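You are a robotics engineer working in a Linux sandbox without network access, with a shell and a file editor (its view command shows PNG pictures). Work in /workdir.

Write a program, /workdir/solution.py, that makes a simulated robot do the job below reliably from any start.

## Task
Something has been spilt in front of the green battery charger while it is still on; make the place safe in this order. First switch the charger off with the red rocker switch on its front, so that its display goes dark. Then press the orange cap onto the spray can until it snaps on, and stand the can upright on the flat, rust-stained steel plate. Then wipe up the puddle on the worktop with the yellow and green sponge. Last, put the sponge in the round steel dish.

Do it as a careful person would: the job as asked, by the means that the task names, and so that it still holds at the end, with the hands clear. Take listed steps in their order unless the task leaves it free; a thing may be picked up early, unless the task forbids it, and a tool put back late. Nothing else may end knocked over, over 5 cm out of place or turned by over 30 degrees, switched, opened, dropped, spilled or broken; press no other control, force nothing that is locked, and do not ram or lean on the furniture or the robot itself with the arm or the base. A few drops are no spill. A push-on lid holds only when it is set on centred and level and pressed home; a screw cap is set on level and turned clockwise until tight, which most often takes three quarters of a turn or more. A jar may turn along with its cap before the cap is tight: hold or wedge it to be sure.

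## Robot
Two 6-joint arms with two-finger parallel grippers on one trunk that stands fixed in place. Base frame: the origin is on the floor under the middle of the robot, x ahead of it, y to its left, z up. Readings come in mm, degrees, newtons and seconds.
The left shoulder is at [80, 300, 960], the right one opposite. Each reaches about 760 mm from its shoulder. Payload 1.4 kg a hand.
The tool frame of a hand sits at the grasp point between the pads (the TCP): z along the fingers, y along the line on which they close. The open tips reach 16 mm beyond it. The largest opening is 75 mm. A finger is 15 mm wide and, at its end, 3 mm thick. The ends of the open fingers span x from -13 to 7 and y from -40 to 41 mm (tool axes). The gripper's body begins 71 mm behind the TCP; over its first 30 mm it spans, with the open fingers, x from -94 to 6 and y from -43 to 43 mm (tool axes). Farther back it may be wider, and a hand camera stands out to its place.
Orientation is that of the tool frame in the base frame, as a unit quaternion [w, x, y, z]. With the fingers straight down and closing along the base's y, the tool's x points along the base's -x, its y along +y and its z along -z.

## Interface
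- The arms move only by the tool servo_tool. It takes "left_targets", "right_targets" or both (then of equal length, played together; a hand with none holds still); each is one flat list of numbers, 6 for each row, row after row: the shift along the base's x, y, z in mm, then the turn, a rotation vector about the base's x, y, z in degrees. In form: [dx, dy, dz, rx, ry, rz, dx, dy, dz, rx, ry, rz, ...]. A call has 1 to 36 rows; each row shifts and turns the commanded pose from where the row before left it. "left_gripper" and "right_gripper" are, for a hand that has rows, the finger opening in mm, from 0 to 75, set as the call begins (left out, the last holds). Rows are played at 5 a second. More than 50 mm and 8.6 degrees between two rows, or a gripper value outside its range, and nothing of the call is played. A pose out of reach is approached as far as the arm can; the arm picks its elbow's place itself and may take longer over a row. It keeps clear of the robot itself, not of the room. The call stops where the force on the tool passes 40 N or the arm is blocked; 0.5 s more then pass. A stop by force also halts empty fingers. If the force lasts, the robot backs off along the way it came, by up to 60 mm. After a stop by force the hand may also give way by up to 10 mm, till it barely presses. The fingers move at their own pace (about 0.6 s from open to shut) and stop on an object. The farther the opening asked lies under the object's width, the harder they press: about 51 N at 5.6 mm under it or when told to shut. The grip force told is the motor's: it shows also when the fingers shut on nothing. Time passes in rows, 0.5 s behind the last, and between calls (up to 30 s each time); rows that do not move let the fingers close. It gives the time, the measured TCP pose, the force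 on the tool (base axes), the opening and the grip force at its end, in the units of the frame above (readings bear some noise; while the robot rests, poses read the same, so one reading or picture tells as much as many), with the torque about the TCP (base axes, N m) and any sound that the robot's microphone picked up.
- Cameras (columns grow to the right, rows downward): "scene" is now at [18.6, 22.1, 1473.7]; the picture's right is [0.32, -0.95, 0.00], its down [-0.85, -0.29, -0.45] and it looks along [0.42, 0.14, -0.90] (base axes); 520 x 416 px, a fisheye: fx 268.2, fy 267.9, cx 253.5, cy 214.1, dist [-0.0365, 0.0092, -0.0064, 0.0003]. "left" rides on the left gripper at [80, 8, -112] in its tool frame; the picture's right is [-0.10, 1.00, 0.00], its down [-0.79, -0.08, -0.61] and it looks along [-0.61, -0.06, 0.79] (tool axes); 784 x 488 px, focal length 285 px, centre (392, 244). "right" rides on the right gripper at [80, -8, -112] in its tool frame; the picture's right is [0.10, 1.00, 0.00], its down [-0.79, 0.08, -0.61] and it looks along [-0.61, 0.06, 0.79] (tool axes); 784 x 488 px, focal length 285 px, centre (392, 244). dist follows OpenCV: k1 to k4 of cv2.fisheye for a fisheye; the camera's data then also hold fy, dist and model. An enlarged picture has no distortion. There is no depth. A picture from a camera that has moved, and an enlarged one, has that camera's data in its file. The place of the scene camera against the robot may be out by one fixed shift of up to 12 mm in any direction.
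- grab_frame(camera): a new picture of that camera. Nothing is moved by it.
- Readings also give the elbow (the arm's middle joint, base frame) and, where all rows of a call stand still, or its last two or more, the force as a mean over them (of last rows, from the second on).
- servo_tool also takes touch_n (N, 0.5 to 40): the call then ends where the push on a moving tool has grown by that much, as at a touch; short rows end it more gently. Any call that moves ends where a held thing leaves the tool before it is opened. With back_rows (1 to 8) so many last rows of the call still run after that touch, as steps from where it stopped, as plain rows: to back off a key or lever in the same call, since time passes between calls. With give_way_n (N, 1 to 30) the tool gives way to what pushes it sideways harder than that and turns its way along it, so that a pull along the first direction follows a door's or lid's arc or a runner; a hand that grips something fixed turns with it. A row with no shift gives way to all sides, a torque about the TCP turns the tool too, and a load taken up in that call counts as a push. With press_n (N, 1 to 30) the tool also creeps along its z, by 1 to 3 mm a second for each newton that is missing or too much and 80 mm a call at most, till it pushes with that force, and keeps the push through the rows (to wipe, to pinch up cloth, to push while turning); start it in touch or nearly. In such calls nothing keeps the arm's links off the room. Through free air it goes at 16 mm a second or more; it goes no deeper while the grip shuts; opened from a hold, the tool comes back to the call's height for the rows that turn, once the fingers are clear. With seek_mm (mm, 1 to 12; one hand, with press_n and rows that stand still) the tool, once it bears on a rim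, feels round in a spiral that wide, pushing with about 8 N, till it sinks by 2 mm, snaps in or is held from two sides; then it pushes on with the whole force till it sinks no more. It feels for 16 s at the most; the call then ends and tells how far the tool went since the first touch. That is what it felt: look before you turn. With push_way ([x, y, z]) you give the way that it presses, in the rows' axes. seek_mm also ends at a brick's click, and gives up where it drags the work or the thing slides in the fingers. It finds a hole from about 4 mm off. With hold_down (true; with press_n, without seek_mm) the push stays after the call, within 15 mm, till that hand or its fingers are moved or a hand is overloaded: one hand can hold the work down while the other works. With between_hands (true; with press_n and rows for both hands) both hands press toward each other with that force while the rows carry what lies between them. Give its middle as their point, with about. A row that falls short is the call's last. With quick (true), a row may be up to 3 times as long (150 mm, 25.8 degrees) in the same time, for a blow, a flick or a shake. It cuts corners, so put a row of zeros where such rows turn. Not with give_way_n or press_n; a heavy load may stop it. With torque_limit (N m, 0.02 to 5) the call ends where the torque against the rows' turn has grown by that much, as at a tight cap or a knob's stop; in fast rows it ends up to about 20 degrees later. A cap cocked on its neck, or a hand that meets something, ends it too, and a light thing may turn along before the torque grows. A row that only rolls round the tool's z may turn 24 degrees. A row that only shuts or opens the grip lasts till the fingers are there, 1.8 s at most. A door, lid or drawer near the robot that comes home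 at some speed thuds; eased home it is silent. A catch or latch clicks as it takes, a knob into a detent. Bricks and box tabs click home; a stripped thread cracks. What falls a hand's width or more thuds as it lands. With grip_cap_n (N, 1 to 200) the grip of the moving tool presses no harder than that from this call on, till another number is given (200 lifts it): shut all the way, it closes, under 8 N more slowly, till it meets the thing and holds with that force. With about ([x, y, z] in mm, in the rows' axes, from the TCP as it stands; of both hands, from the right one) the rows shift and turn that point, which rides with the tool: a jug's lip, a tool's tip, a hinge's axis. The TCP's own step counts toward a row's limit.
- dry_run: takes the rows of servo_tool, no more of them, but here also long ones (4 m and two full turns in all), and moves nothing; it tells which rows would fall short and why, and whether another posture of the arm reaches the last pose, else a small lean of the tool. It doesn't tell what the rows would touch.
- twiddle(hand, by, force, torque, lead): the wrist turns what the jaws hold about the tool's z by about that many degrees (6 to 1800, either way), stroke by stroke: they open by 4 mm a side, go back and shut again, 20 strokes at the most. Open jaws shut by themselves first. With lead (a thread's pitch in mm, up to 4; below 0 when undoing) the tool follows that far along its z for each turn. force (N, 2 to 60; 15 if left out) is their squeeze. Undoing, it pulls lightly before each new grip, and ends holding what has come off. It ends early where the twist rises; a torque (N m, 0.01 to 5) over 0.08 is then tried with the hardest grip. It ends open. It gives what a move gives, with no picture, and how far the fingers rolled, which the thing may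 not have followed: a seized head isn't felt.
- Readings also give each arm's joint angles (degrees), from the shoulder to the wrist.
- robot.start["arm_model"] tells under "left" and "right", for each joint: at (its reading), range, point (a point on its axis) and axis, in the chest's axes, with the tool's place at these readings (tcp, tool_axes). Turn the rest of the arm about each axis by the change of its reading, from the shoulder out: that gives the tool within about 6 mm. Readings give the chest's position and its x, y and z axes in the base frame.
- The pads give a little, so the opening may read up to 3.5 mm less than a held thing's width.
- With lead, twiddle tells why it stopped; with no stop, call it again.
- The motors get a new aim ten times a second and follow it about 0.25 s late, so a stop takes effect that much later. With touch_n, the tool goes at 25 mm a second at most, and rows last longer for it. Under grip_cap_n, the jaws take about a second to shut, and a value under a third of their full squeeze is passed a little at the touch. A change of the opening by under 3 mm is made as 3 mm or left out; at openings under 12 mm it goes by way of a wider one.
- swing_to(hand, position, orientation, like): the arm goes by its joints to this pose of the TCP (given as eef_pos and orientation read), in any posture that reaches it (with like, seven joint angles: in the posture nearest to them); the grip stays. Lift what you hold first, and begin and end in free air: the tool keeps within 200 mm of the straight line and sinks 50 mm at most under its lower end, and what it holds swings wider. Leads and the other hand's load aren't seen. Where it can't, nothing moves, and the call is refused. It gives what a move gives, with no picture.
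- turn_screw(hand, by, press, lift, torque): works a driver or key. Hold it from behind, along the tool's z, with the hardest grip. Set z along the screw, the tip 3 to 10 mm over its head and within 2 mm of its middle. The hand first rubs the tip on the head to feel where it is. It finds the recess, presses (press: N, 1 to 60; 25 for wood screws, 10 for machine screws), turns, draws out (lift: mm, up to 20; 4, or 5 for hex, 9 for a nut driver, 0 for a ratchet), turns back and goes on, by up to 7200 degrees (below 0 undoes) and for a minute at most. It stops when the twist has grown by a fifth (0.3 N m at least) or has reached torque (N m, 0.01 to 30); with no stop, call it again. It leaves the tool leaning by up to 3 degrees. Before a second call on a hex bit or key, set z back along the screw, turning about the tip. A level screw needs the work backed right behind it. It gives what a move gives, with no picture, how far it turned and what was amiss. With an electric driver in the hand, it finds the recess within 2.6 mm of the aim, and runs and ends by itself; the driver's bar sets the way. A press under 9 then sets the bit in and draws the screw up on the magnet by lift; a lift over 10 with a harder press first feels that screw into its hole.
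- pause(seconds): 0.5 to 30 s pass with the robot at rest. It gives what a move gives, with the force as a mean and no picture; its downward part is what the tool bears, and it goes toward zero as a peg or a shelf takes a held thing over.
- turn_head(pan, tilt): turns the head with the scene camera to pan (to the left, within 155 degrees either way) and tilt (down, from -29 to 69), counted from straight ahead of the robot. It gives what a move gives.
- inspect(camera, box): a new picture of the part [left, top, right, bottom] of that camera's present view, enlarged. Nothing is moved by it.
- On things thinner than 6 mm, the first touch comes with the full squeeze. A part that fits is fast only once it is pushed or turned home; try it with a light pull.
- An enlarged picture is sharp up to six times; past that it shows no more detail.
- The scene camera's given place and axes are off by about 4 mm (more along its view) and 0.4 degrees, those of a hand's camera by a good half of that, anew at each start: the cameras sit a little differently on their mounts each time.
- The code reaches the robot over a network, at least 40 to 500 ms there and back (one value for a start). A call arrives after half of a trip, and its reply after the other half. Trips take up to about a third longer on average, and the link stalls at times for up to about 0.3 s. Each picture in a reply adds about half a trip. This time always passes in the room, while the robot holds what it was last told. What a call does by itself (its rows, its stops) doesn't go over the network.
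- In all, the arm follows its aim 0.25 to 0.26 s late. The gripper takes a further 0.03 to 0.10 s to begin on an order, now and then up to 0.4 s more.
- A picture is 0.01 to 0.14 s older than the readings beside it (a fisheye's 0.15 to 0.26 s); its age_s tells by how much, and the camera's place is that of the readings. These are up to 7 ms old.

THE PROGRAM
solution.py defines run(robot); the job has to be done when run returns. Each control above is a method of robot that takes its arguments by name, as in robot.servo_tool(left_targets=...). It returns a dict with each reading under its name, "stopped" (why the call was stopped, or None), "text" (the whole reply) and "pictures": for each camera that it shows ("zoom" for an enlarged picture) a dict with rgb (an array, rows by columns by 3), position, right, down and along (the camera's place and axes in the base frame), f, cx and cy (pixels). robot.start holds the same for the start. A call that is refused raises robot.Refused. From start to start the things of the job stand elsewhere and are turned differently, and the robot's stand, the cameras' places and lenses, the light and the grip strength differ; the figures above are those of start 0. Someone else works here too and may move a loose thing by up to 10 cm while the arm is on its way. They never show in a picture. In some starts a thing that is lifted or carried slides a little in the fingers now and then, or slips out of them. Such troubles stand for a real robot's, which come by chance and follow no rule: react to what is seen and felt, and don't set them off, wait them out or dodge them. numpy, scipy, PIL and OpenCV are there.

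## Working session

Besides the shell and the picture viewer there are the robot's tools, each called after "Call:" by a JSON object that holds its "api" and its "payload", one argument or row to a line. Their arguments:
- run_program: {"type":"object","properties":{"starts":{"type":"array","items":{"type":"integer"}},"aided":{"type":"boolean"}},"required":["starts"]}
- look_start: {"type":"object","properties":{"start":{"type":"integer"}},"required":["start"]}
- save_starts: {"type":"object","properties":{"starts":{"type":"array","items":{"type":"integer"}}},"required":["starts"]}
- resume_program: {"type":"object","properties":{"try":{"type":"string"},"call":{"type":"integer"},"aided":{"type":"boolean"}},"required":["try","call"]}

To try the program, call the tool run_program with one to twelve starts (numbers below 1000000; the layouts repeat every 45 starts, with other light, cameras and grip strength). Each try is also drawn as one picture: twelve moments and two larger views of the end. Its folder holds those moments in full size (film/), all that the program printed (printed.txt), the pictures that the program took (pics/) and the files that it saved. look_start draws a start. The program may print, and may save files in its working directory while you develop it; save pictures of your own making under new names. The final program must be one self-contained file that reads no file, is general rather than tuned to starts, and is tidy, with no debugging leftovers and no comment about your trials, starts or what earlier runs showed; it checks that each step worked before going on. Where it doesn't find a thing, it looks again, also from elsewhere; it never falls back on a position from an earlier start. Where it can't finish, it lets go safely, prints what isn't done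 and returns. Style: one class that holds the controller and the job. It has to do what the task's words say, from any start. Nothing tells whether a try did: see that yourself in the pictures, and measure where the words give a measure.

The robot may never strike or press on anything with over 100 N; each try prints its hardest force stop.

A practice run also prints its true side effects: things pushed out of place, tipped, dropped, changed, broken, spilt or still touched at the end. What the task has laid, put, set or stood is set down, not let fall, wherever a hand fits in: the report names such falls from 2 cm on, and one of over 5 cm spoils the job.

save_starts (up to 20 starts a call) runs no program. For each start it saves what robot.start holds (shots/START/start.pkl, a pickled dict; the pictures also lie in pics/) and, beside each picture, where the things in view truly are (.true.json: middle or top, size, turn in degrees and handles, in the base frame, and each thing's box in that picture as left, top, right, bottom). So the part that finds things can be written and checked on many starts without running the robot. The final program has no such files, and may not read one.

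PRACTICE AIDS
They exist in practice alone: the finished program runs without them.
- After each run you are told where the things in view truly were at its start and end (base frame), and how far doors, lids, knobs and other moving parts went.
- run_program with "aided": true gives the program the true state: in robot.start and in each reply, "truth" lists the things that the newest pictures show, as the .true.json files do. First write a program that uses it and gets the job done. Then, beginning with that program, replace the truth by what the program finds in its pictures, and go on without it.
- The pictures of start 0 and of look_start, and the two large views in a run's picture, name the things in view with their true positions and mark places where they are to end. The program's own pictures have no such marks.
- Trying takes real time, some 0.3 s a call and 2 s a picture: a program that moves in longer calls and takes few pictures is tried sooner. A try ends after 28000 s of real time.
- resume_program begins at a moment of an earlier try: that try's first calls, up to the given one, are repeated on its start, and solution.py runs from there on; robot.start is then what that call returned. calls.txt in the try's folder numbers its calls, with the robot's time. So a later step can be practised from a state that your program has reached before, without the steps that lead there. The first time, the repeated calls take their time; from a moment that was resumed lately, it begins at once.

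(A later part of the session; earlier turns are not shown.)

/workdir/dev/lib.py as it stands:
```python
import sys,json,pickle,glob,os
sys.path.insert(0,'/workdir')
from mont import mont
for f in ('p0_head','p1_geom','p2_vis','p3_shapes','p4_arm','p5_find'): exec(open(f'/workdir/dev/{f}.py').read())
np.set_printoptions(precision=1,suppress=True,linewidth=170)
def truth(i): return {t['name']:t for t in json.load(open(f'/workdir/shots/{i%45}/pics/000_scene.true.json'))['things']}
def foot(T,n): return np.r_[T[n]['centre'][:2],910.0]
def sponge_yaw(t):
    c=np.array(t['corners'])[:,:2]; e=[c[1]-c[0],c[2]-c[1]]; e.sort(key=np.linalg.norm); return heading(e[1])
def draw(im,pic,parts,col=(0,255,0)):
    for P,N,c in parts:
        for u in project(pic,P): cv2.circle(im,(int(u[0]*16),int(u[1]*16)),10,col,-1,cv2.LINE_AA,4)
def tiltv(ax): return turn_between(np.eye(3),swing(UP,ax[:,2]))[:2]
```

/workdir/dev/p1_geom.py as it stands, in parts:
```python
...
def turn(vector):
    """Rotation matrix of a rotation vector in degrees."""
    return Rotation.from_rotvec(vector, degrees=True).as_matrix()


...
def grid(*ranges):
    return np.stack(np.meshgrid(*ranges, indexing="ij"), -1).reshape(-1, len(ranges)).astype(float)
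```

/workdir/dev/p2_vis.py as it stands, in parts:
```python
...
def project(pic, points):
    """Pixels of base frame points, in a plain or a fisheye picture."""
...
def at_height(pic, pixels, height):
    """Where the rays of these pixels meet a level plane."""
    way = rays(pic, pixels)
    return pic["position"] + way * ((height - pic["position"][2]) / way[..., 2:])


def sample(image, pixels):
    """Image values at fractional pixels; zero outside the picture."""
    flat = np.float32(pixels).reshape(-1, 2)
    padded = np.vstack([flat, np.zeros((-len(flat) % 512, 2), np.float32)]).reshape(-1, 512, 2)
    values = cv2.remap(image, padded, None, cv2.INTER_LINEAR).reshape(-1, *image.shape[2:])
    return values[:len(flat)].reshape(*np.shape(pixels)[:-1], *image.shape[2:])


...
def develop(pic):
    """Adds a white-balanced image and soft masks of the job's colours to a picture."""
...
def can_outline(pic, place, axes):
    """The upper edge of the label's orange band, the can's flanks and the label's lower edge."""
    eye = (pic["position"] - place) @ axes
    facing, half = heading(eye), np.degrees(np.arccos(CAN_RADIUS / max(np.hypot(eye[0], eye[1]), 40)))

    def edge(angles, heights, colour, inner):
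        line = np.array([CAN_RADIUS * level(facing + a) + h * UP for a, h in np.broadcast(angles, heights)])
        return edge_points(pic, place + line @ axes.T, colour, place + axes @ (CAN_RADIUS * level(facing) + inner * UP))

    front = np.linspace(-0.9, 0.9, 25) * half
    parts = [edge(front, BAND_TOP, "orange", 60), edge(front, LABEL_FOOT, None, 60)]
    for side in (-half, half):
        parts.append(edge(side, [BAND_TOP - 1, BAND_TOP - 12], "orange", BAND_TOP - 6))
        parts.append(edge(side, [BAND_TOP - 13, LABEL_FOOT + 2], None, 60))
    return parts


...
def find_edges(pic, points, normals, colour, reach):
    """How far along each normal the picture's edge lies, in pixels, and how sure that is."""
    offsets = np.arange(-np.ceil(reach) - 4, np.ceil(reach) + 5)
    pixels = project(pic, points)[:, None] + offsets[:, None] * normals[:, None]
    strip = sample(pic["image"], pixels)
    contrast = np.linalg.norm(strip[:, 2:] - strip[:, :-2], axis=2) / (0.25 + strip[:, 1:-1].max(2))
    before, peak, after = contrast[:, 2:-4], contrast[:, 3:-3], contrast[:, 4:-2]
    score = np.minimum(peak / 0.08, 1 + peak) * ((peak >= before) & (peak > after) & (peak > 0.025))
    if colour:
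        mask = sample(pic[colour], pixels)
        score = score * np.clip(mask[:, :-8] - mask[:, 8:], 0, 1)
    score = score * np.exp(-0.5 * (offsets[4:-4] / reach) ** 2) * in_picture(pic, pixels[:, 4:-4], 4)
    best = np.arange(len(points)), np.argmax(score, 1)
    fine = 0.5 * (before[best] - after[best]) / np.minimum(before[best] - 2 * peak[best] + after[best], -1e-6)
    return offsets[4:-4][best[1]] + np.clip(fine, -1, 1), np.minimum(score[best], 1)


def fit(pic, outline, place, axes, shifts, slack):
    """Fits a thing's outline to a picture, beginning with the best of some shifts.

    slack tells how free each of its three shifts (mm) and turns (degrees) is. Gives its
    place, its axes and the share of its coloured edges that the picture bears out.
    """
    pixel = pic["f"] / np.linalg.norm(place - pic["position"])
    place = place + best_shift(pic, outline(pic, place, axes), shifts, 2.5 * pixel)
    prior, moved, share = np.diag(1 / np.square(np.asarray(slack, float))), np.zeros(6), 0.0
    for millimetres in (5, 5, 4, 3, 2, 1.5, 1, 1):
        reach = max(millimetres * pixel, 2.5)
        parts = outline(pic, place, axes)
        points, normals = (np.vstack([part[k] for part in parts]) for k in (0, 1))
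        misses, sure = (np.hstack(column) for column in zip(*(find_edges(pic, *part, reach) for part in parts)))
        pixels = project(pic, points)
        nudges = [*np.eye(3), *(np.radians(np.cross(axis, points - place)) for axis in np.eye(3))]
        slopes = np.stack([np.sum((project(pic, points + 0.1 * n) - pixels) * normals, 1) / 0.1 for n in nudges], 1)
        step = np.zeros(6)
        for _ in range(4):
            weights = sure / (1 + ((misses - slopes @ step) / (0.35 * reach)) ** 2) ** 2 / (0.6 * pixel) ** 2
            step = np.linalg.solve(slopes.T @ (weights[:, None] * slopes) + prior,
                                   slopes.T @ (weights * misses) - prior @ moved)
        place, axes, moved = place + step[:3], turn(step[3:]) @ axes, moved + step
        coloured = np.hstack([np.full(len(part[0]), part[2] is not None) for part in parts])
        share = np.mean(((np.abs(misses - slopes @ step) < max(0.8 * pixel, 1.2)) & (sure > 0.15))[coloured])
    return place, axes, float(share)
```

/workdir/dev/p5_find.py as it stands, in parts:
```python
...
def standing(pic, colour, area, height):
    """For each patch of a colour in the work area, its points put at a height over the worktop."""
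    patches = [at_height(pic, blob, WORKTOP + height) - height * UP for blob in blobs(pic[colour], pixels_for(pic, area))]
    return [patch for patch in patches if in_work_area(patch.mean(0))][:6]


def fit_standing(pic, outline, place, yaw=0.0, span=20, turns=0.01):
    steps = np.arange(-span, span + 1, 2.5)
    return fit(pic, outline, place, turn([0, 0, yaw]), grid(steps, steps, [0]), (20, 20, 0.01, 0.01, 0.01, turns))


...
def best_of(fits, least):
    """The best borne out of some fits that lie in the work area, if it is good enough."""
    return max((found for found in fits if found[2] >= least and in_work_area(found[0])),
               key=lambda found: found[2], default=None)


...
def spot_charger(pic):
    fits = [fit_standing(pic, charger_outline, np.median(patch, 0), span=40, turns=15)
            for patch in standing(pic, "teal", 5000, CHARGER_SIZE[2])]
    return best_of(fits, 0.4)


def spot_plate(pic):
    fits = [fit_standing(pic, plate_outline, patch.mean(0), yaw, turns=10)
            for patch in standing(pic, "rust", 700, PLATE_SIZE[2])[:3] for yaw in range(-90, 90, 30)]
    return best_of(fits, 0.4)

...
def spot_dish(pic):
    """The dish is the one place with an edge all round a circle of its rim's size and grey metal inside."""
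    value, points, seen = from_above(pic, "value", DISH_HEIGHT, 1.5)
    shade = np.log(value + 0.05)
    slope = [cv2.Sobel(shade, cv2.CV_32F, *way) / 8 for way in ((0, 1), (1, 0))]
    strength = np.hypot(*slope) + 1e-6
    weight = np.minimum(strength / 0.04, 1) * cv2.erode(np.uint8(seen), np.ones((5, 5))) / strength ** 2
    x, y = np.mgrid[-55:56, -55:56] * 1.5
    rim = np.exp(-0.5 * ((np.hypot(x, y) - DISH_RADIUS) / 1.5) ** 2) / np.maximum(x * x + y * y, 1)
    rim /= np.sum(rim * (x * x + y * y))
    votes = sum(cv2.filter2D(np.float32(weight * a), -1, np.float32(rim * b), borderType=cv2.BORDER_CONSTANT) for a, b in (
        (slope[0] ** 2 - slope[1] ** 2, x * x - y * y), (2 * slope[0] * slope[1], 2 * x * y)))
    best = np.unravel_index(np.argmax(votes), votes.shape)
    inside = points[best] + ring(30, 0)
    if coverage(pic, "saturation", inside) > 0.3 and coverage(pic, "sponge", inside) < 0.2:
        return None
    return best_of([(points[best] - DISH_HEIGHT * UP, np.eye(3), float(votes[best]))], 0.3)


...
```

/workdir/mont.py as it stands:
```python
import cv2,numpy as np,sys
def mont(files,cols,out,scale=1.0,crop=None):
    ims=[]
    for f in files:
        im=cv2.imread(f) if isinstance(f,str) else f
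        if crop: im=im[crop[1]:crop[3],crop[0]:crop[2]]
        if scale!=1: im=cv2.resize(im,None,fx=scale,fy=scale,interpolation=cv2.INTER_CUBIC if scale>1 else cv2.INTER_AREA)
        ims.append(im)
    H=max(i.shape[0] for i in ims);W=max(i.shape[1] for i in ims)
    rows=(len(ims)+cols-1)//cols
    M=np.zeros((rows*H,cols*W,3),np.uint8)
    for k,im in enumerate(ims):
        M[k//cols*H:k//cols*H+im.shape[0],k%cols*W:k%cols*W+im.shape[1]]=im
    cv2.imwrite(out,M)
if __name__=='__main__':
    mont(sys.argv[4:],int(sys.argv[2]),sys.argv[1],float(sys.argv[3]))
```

```bash
cd /workdir; python3 - <<'E'
import re
s=open('dev/p2_vis.py').read()
s=s.replace('''    contrast = np.linalg.norm(strip[:, 2:] - strip[:, :-2], axis=2) / (0.25 + strip[:, 1:-1].max(2))
''','''    change = strip[:, 2:] - strip[:, :-2]
    if colour in ("orange", "red"):
        change = 1.5 * change - 1.25 * change.mean(2, keepdims=True)
    contrast = np.linalg.norm(change, axis=2) / (0.25 + strip[:, 1:-1].max(2))
''')
s=s.replace('''    front = np.linspace(-0.9, 0.9, 25) * half
    parts = [edge(front, BAND_TOP, "orange", 60), edge(front, LABEL_FOOT, None, 60)]
    for side in (-half, half):
        parts.append(edge(side, [BAND_TOP - 1, BAND_TOP - 12], "orange", BAND_TOP - 6))
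        parts.append(edge(side, [BAND_TOP - 13, LABEL_FOOT + 2], None, 60))
    return parts
''','''    front = np.linspace(-0.8, 0.8, 25) * half
    parts = [edge(front, BAND_TOP, "orange", 60), edge(front, LABEL_FOOT, None, 60)]
    for side in (-half, half):
        parts.append(edge(side, [BAND_TOP - 2, BAND_TOP - 12], "orange", BAND_TOP - 6))
        parts.append(edge(side, [BAND_TOP - 13, LABEL_FOOT + 2], None, 60))
    return parts
''')
s=s.replace("max(0.8 * pixel, 1.2))","max(1.0 * pixel, 1.5))")
open('dev/p2_vis.py','w').write(s)
s=open('dev/p5_find.py').read()
s=s.replace('''    return fit(pic, outline, place, turn([0, 0, yaw]), grid(steps, steps, [0]), (20, 20, 0.01, 0.01, 0.01, turns))
''','''    place, axes, share = fit(pic, outline, place, turn([0, 0, yaw]), grid(steps, steps, [0]), (20, 20, 3, 0.01, 0.01, turns))
    return at_height(pic, project(pic, place), WORKTOP), axes, share
''')
s=s.replace('''    return best_of(fits, 0.4)


def spot_plate(pic):
    fits = [fit_standing(pic, plate_outline, patch.mean(0), yaw, turns=10)
            for patch in standing(pic, "rust", 700, PLATE_SIZE[2])[:3] for yaw in range(-90, 90, 30)]
''','''    return best_of(fits, 0.25)


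def spot_plate(pic):
    fits = [fit_standing(pic, plate_outline, patch.mean(0), yaw, turns=10)
            for patch in standing(pic, "rust", 700, PLATE_SIZE[2])[:3] for yaw in range(-90, 90, 15)]
''')
s=s.replace("float(votes[best]))], 0.3)","float(votes[best]))], 0.55)")
open('dev/p5_find.py','w').write(s)
E
time python3 dev/an8.py
```

```text
10 |cap (-9,-2 0.99) (-9,-1 0.98)|can (-9,-1 0.73)|charger (-9,0 0.38 y-1)|plate (-6,4 0.81 y0)|sponge (-8,-3 0.90) (-8,-3 0.98)|dish (-6,-6 0.67)|edge 2.0 wet 1377@[ -95. -261.]
17 |cap (7,-1 1.00) (7,-0 1.00)|can (7,-1 0.87)|charger (6,-1 0.42 y-1)|plate (11,0 0.81 y0)|sponge (8,-0 0.91) (8,-0 0.95)|dish (10,-2 0.70)|edge 18.0 wet 1369@[ -79. -259.]
22 |cap (2,-1 1.00) (2,-1 1.00)|can (3,-1 0.84) (3,-1 0.61)|charger (2,-1 0.38 y-1)|plate (5,2 0.97 y2)|sponge (3,-4 0.94) (3,-3 0.95)|dish (6,-7 0.70)|edge 12.0 wet 1393@[ -84. -261.]
27 |cap (4,-4 1.00) (4,-4 1.00)|can (5,-4 0.87) (5,-4 0.79)|charger (2,-5 0.38 y-1)|plate (8,-1 0.83 y0)|sponge (2,-4 0.95) (1,-4 0.94)|dish (2,-4 0.62)|edge 14.0 wet 1359@[ -84. -263.]
28 |cap (7,4 1.00) (7,4 1.00)|can (9,4 0.84)|charger (9,5 0.42 y-1)|plate (11,8 0.85 y-9)|sponge (7,1 0.94) (7,1 0.97)|dish (8,-0 0.66)|edge 16.0 wet 1381@[ -80. -257.]
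33 |cap (17,8 1.00) (17,7 1.00)|can (19,10 0.83) (19,9 0.51)|charger (25,14 0.40 y-0)|plate (23,16 0.96 y0)|sponge (15,0 0.96)|dish (20,-3 0.64)|edge 26.0 wet 1433@[ -69. -255.]
35 |cap (-12,-9 1.00) (-12,-8 1.00)|can (-13,-11 0.84)|charger (-21,-13 0.34 y0)|plate (-9,-10 0.98 y-0)|sponge (-10,-3 0.97) (-9,-3 0.98)|dish (-12,-0 0.66)|edge 0.0 wet 1284@[ -99. -263.]
39 |cap (2,2 0.71) (2,2 1.00)|can (3,2 0.76) (3,2 0.76)|charger (3,2 0.41 y-1)|plate (6,6 0.99 y0)|sponge (2,-0 0.95)|dish (4,-2 0.62)|edge 12.0 wet 1383@[ -84. -258.]
5 |cap (0,8 1.00) (0,8 1.00)|can (0,10 0.74)|charger (1,11 0.39 y-1)|plate (2,12 0.81 y-10)|sponge (3,4 0.98) (3,4 0.98)|dish (7,2 0.65)|edge 12.0 wet 1414@[ -84. -253.]
9 |cap (3,1 1.00)|can (3,0 0.78) (3,0 0.75)|charger (1,2 0.37 y0)|plate (7,3 0.94 y7)|sponge (5,1 0.92)|dish (8,1 0.64)|edge 14.0 wet 1376@[ -82. -258.]
real	0m29.316s
user	0m31.472s
sys	0m0.305s
```

```bash
cd /workdir; cat dev/an7.py; echo; cat dev/an6.py; echo; cat dev/an4.py
```

```text
exec(open('dev/lib.py').read())
def obst(T):
    sw=np.array(T['charger switch']['centre'])
    return dict(table=solid([sw[0]-219+500,0],0,size=(1000,3000)),charger=solid(sw+[81,60,0],135,size=(150,220)),handle=solid(sw+[81,60,0],174,8,(0,120)),
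      can=solid(foot(T,'brake cleaner can'),140,33),noz=solid(foot(T,'brake cleaner can'),162,18),cap=solid(foot(T,'lid'),46,33),plate=solid(foot(T,'steel plate'),12,size=(150,110),yaw=T['steel plate']['yaw']),dish=solid(foot(T,'steel parts dish'),42,75))
def ev(hand,G,pl,op,obs):
    A=np.array([tool_axes(*g) for g in G]); gs=[];rs=[]
    for f in pl:
        g,r=clearance(hand,f(A)+0*A[:,0],A,hand_spheres(hand,op),obs); gs.append(g);rs.append(r)
    return np.min(gs,0),np.min(rs,0),A
def plan(sp,y,O):
    G=grid([0,180],[-14,-7,0,7,14],np.arange(-30,60,6),[-15,-10,-5,0,5,10,15],[-18,0,18])
    A=turn(np.outer(y+G[:,0]+G[:,1],UP))@turn(np.outer(G[:,3],[1,0,0]))@turn(np.outer(-G[:,2],[0,1,0]))@np.diag([-1.,1,-1])
    P=sp+[0,0,25]+G[:,4:]*level(y)
    S=hand_spheres('right',75)
    low=np.min((S[:,:3]@A.swapaxes(1,2))[...,2]-S[:,3],1); P[:,2]=910+np.maximum(6-low,22)
    g,r=clearance('right',P,A,S,[O['dish']]); g2,r2=clearance('right',P+[0,0,45],A,S,[O['dish']])
    sc=np.minimum(np.minimum(g,np.minimum(r,r2+8)),25)-0.35*abs(G[:,3])-0.25*abs(G[:,1])-0.1*abs(G[:,4])-1.0*(P[:,2]-936).clip(0)
    k=np.argmax(sc); return f'{G[k]} z{P[k,2]-910:.0f} gap {g[k]:.0f} room {r[k]:.0f},{r2[k]:.0f} sc {sc[k]:.0f}'
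for i in (3,4,6,7,11,15,16,17,18,22,23,27,33,35,39,41,43):
    T=truth(i);O=obst(T); print(i,plan(foot(T,'sponge'),sponge_yaw(T['sponge']),O))
O['dish']=solid([0,0],1)
for x in (600,630,660,700):
    for y in (90,70,50): print(x,y,plan(np.array([x,-300,910.]),y,O))

exec(open('dev/lib.py').read())
def obst(T):
    sw=np.array(T['charger switch']['centre'])
    return dict(table=solid([sw[0]-219+500,0],0,size=(1000,3000)),charger=solid(sw+[81,60,0],135,size=(150,220)),handle=solid(sw+[81,60,0],174,8,(0,120)),
      can=solid(foot(T,'brake cleaner can'),140,33),noz=solid(foot(T,'brake cleaner can'),162,18),cap=solid(foot(T,'lid'),46,33),plate=solid(foot(T,'steel plate'),12,size=(150,110),yaw=T['steel plate']['yaw']),dish=solid(foot(T,'steel parts dish'),42,75))
def ev(hand,G,pl,op,obs):
    A=np.array([tool_axes(*g) for g in G]); gs=[];rs=[]
    for f in pl:
        g,r=clearance(hand,f(A)+0*A[:,0],A,hand_spheres(hand,op),obs); gs.append(g);rs.append(r)
    return np.min(gs,0),np.min(rs,0),A
for i in range(45):
    T=truth(i);O=obst(T); sw=np.array(T['charger switch']['centre']); cap=foot(T,'lid'); can=foot(T,'brake cleaner can')
    s=f'{i:2d}'
    G=grid(np.arange(-10,51,5),np.arange(50,86,5),np.arange(-100,101,20))
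    tip=sw+[-5,0,-9]
    g,r,A=ev('left',G,[lambda A,d=d:tip+d-A@[0,0,16.] for d in([3,0,0],[-25,-10,0])],0,[v for k,v in O.items() if k not in('charger',)])
    ok=(A[:,0,2]>0.6); sc=np.minimum(np.minimum(g,30),r*1.0)-1000*~ok-0.02*abs(G[:,2]); k=np.argmax(sc); s+=f' SW {G[k]} gap {g[k]:.0f} room {r[k]:.0f}'
    sc=sc-1000*(G[:,2]!=0); k=np.argmax(sc); s+=f' (noroll {g[k]:.0f} {r[k]:.0f})'
    G=grid(np.arange(-40,61,5),np.arange(44,70,2),[0])
    h=lambda A:unit(A[...,2]*[1,1,0])
    g,r,A=ev('left',G,[lambda A,d=d:cap+[0,0,29]-d*h(A) for d in(0,30)],75,[v for k,v in O.items() if k not in('cap','table')])
    g2,_,_=ev('left',G,[lambda A,d=d:cap+[0,0,29]-d*h(A) for d in(0,30)],75,[O['table']])
    r2=np.array([arm_posture('left',can+[0,0,162+6+29],tool_axes(heading(can-[60,300,0]),l))[3] for l in G[:,1]])
    sc=np.minimum(np.minimum(np.minimum(g,2*g2),25),np.minimum(r,r2)); k=np.argmax(sc); s+=f' CAP {G[k,:2]} gap {g[k]:.0f},{g2[k]:.0f} room {r[k]:.0f},{r2[k]:.0f}'
    sp=foot(T,'sponge'); y=sponge_yaw(T['sponge']); dish=foot(T,'steel parts dish')
    G=grid([wrap(y+a+b) for a in(0,180) for b in(-8,0,8)],np.arange(30,60,2),[0])
    g,r,A=ev('right',G,[lambda A,d=d:sp+[0,0,d+24] for d in(0,40)],75,[O['dish']])
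    g2,_,_=ev('right',G,[lambda A:sp+[0,0,24]],75,[O['table']])
    r2=np.array([arm_posture('right',dish+[0,0,52+24],tool_axes(heading(dish-[60,-300,0]),l))[3] for l in G[:,1]])
    sc=np.minimum(np.minimum(np.minimum(g,2*g2),25),np.minimum(r,r2)); k=np.argmax(sc); s+=f' SP {G[k,:2].round()} gap {g[k]:.0f},{g2[k]:.0f} room {r[k]:.0f},{r2[k]:.0f}'
    print(s.replace('. ',' ').replace('.]',']').replace('  ',' '))

exec(open('dev/lib.py').read())
ims=[]
for i in (0,2,6):
    L=pickle.load(open(f'runs/007_start{i}/log.pkl','rb')); T=truth(i)
    for k,(t,o) in enumerate(L):
        if t=='scene': continue
        pic=develop(list(o['pictures'].values())[0]); im=pic['rgb'][...,::-1].copy()
        s=f'{i} {t} f{pic["f"]:.0f}'
        for n,ol,p,ax in(('cap',cap_outline,foot(T,'lid'),np.eye(3)),('can',can_outline,foot(T,'brake cleaner can'),np.eye(3)),('sw',rocker_outline,np.array(T['charger switch']['centre'])+[-4,0,0],turn([0,12,0])),('sp',sponge_outline,foot(T,'sponge'),turn([0,0,sponge_yaw(T['sponge'])]))):
            if not in_picture(pic,project(pic,p+[0,0,{'can':120,'sw':0}.get(n,20)]),10): continue
            if t=='tile': sh=grid(np.arange(-20,21,2),np.arange(-20,21,2),[0]); sl=[20,20,20,.01,.01,5]
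            else:
                sh=grid(np.arange(-12,13,6),np.arange(-20,21,2),np.arange(-20,21,2)); sl=[20,20,20,4,4,4]
            q,a,share=fit(pic,ol,p,ax,sh,sl)
            draw(im,pic,ol(pic,q,a))
            s+=f' | {n} {q-p} {turn_between(ax,a)} {share:.2f}'
        print(s)
        if (i,t) in((0,'cantop'),(0,'cap'),(0,'sw'),(2,'r1')) or (i==6 and k in(1,3)): ims.append(im)
mont(ims,2,'v/m1.png')
```

```bash
cd /workdir; python3 - <<'E'
exec(open('dev/lib.py').read())
L=pickle.load(open('runs/007_start0/log.pkl','rb'))
ims=[]
for t,o in L:
    if t in('l3','sw','l4','r1'):
        p=list(o['pictures'].values())[0]; ims.append(cv2.resize(p['rgb'][::-1,::-1,::-1],(784,488)))
mont(ims,2,'v/m1.png',0.75)
E
```

```text
(no output)
```

View /workdir/v/m1.png

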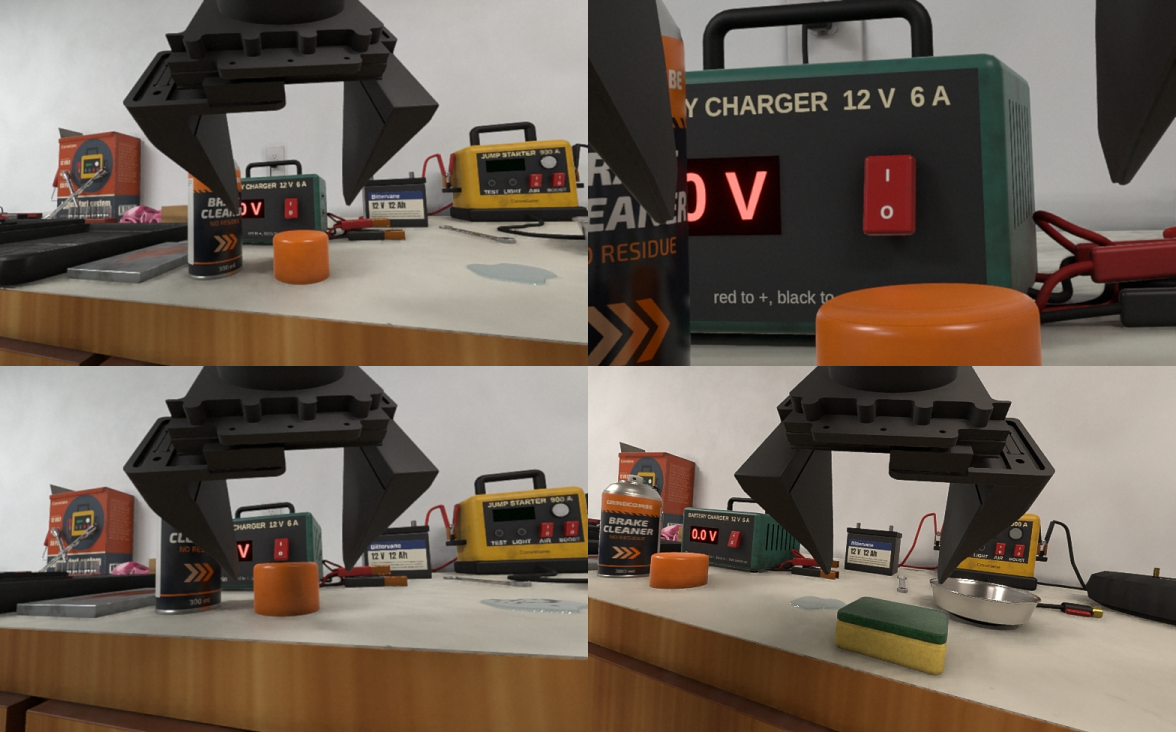

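```bash
cd /workdir; python3 - <<'E'
exec(open('dev/lib.py').read())
ims=[]
for d in sorted(glob.glob('runs/008_start*')):
    i=int(d.split('start')[1]); L=pickle.load(open(d+'/log.pkl','rb')); T=truth(i); sw=np.array(T['charger switch']['centre'])
    pic=[develop(o['pictures']['zoom']) for t,o in L if t=='tile'][0]
    f=spot_charger(pic)
    p=f[0]+ROCKER_PLACE
    q,a,sh=fit(pic,rocker_outline,p,turn([0,12,0]),grid([0],np.arange(-20,21,2),np.arange(-20,21,2)),(0.01,20,20,.01,.01,.01))
    print(i,q-p,round(sh,2),np.array(T['brake cleaner can']['centre'])-sw)
    g=grid([10],np.arange(180,-60,-.75),np.arange(70,-70,-.75)).reshape(320,-1,3)
    im=sample(pic['rgb'],project(pic,q+g)).transpose(1,0,2)[...,::-1].copy()
    for y in (50,100,150): cv2.line(im,(int((180-y)/.75),0),(int((180-y)/.75),15),(0,255,0))
    for z in (-20,0,20): cv2.line(im,(300,int((70-z)/.75)),(320,int((70-z)/.75)),(0,255,0))
    ims.append(im)
mont(ims,4,'v/m1.png')
R=[]
for i in range(45):
    T=truth(i); sw=np.array(T['charger switch']['centre']); c=np.array(T['brake cleaner can']['centre'])
    e=np.array([19,22]); y=c[1]+(c[1]-e[1])/(c[0]-e[0])*(sw[0]+6-c[0])-sw[1]; R.append((round(y),int(sw[0]-c[0]),i))
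print(sorted(R))
E
```

```text
10 [ 0.  -1.1  1.6] 0.97 [-162.   56.   12.]
17 [0.  0.1 1.5] 0.97 [-50.  61.  12.]
22 [0. 0. 1.] 0.79 [-48.  58.  12.]
27 [ 0.  -0.3  3. ] 0.99 [-67.  67.  12.]
28 [ 0.  -0.8  2. ] 1.0 [-67.  55.  12.]
33 [ 0.  -4.  -1.3] 1.0 [-57.  61.  12.]
35 [0.  1.1 3.9] 0.86 [-52.  54.  12.]
39 [ 0.  -0.6  1.6] 0.99 [-74.  47.  12.]
5 [ 0.  -1.5  2.2] 0.99 [-125.   51.   12.]
9 [ 0.  -1.1  2.3] 0.97 [-82.  60.  12.]
[(65, 72, 18), (71, 74, 39), (72, 77, 29), (73, 63, 2), (77, 52, 35), (79, 48, 22), (85, 99, 19), (86, 50, 17), (86, 57, 33), (86, 82, 9), (87, 116, 14), (88, 67, 28), (89, 71, 8), (89, 81, 30), (91, 75, 38), (93, 67, 27), (94, 104, 41), (96, 93, 21), (98, 61, 40), (98, 115, 20), (99, 70, 3), (100, 168, 6), (103, 125, 5), (106, 93, 34), (106, 95, 7), (107, 67, 25), (108, 159, 32), (109, 109, 1), (110, 83, 37), (113, 122, 24), (117, 78, 36), (117, 79, 26), (117, 110, 13), (123, 100, 15), (124, 134, 42), (124, 162, 23), (125, 123, 0), (128, 156, 16), (134, 162, 31), (138, 162, 10), (139, 167, 11), (142, 158, 44), (143, 146, 4), (144, 158, 12), (153, 158, 43)]
```

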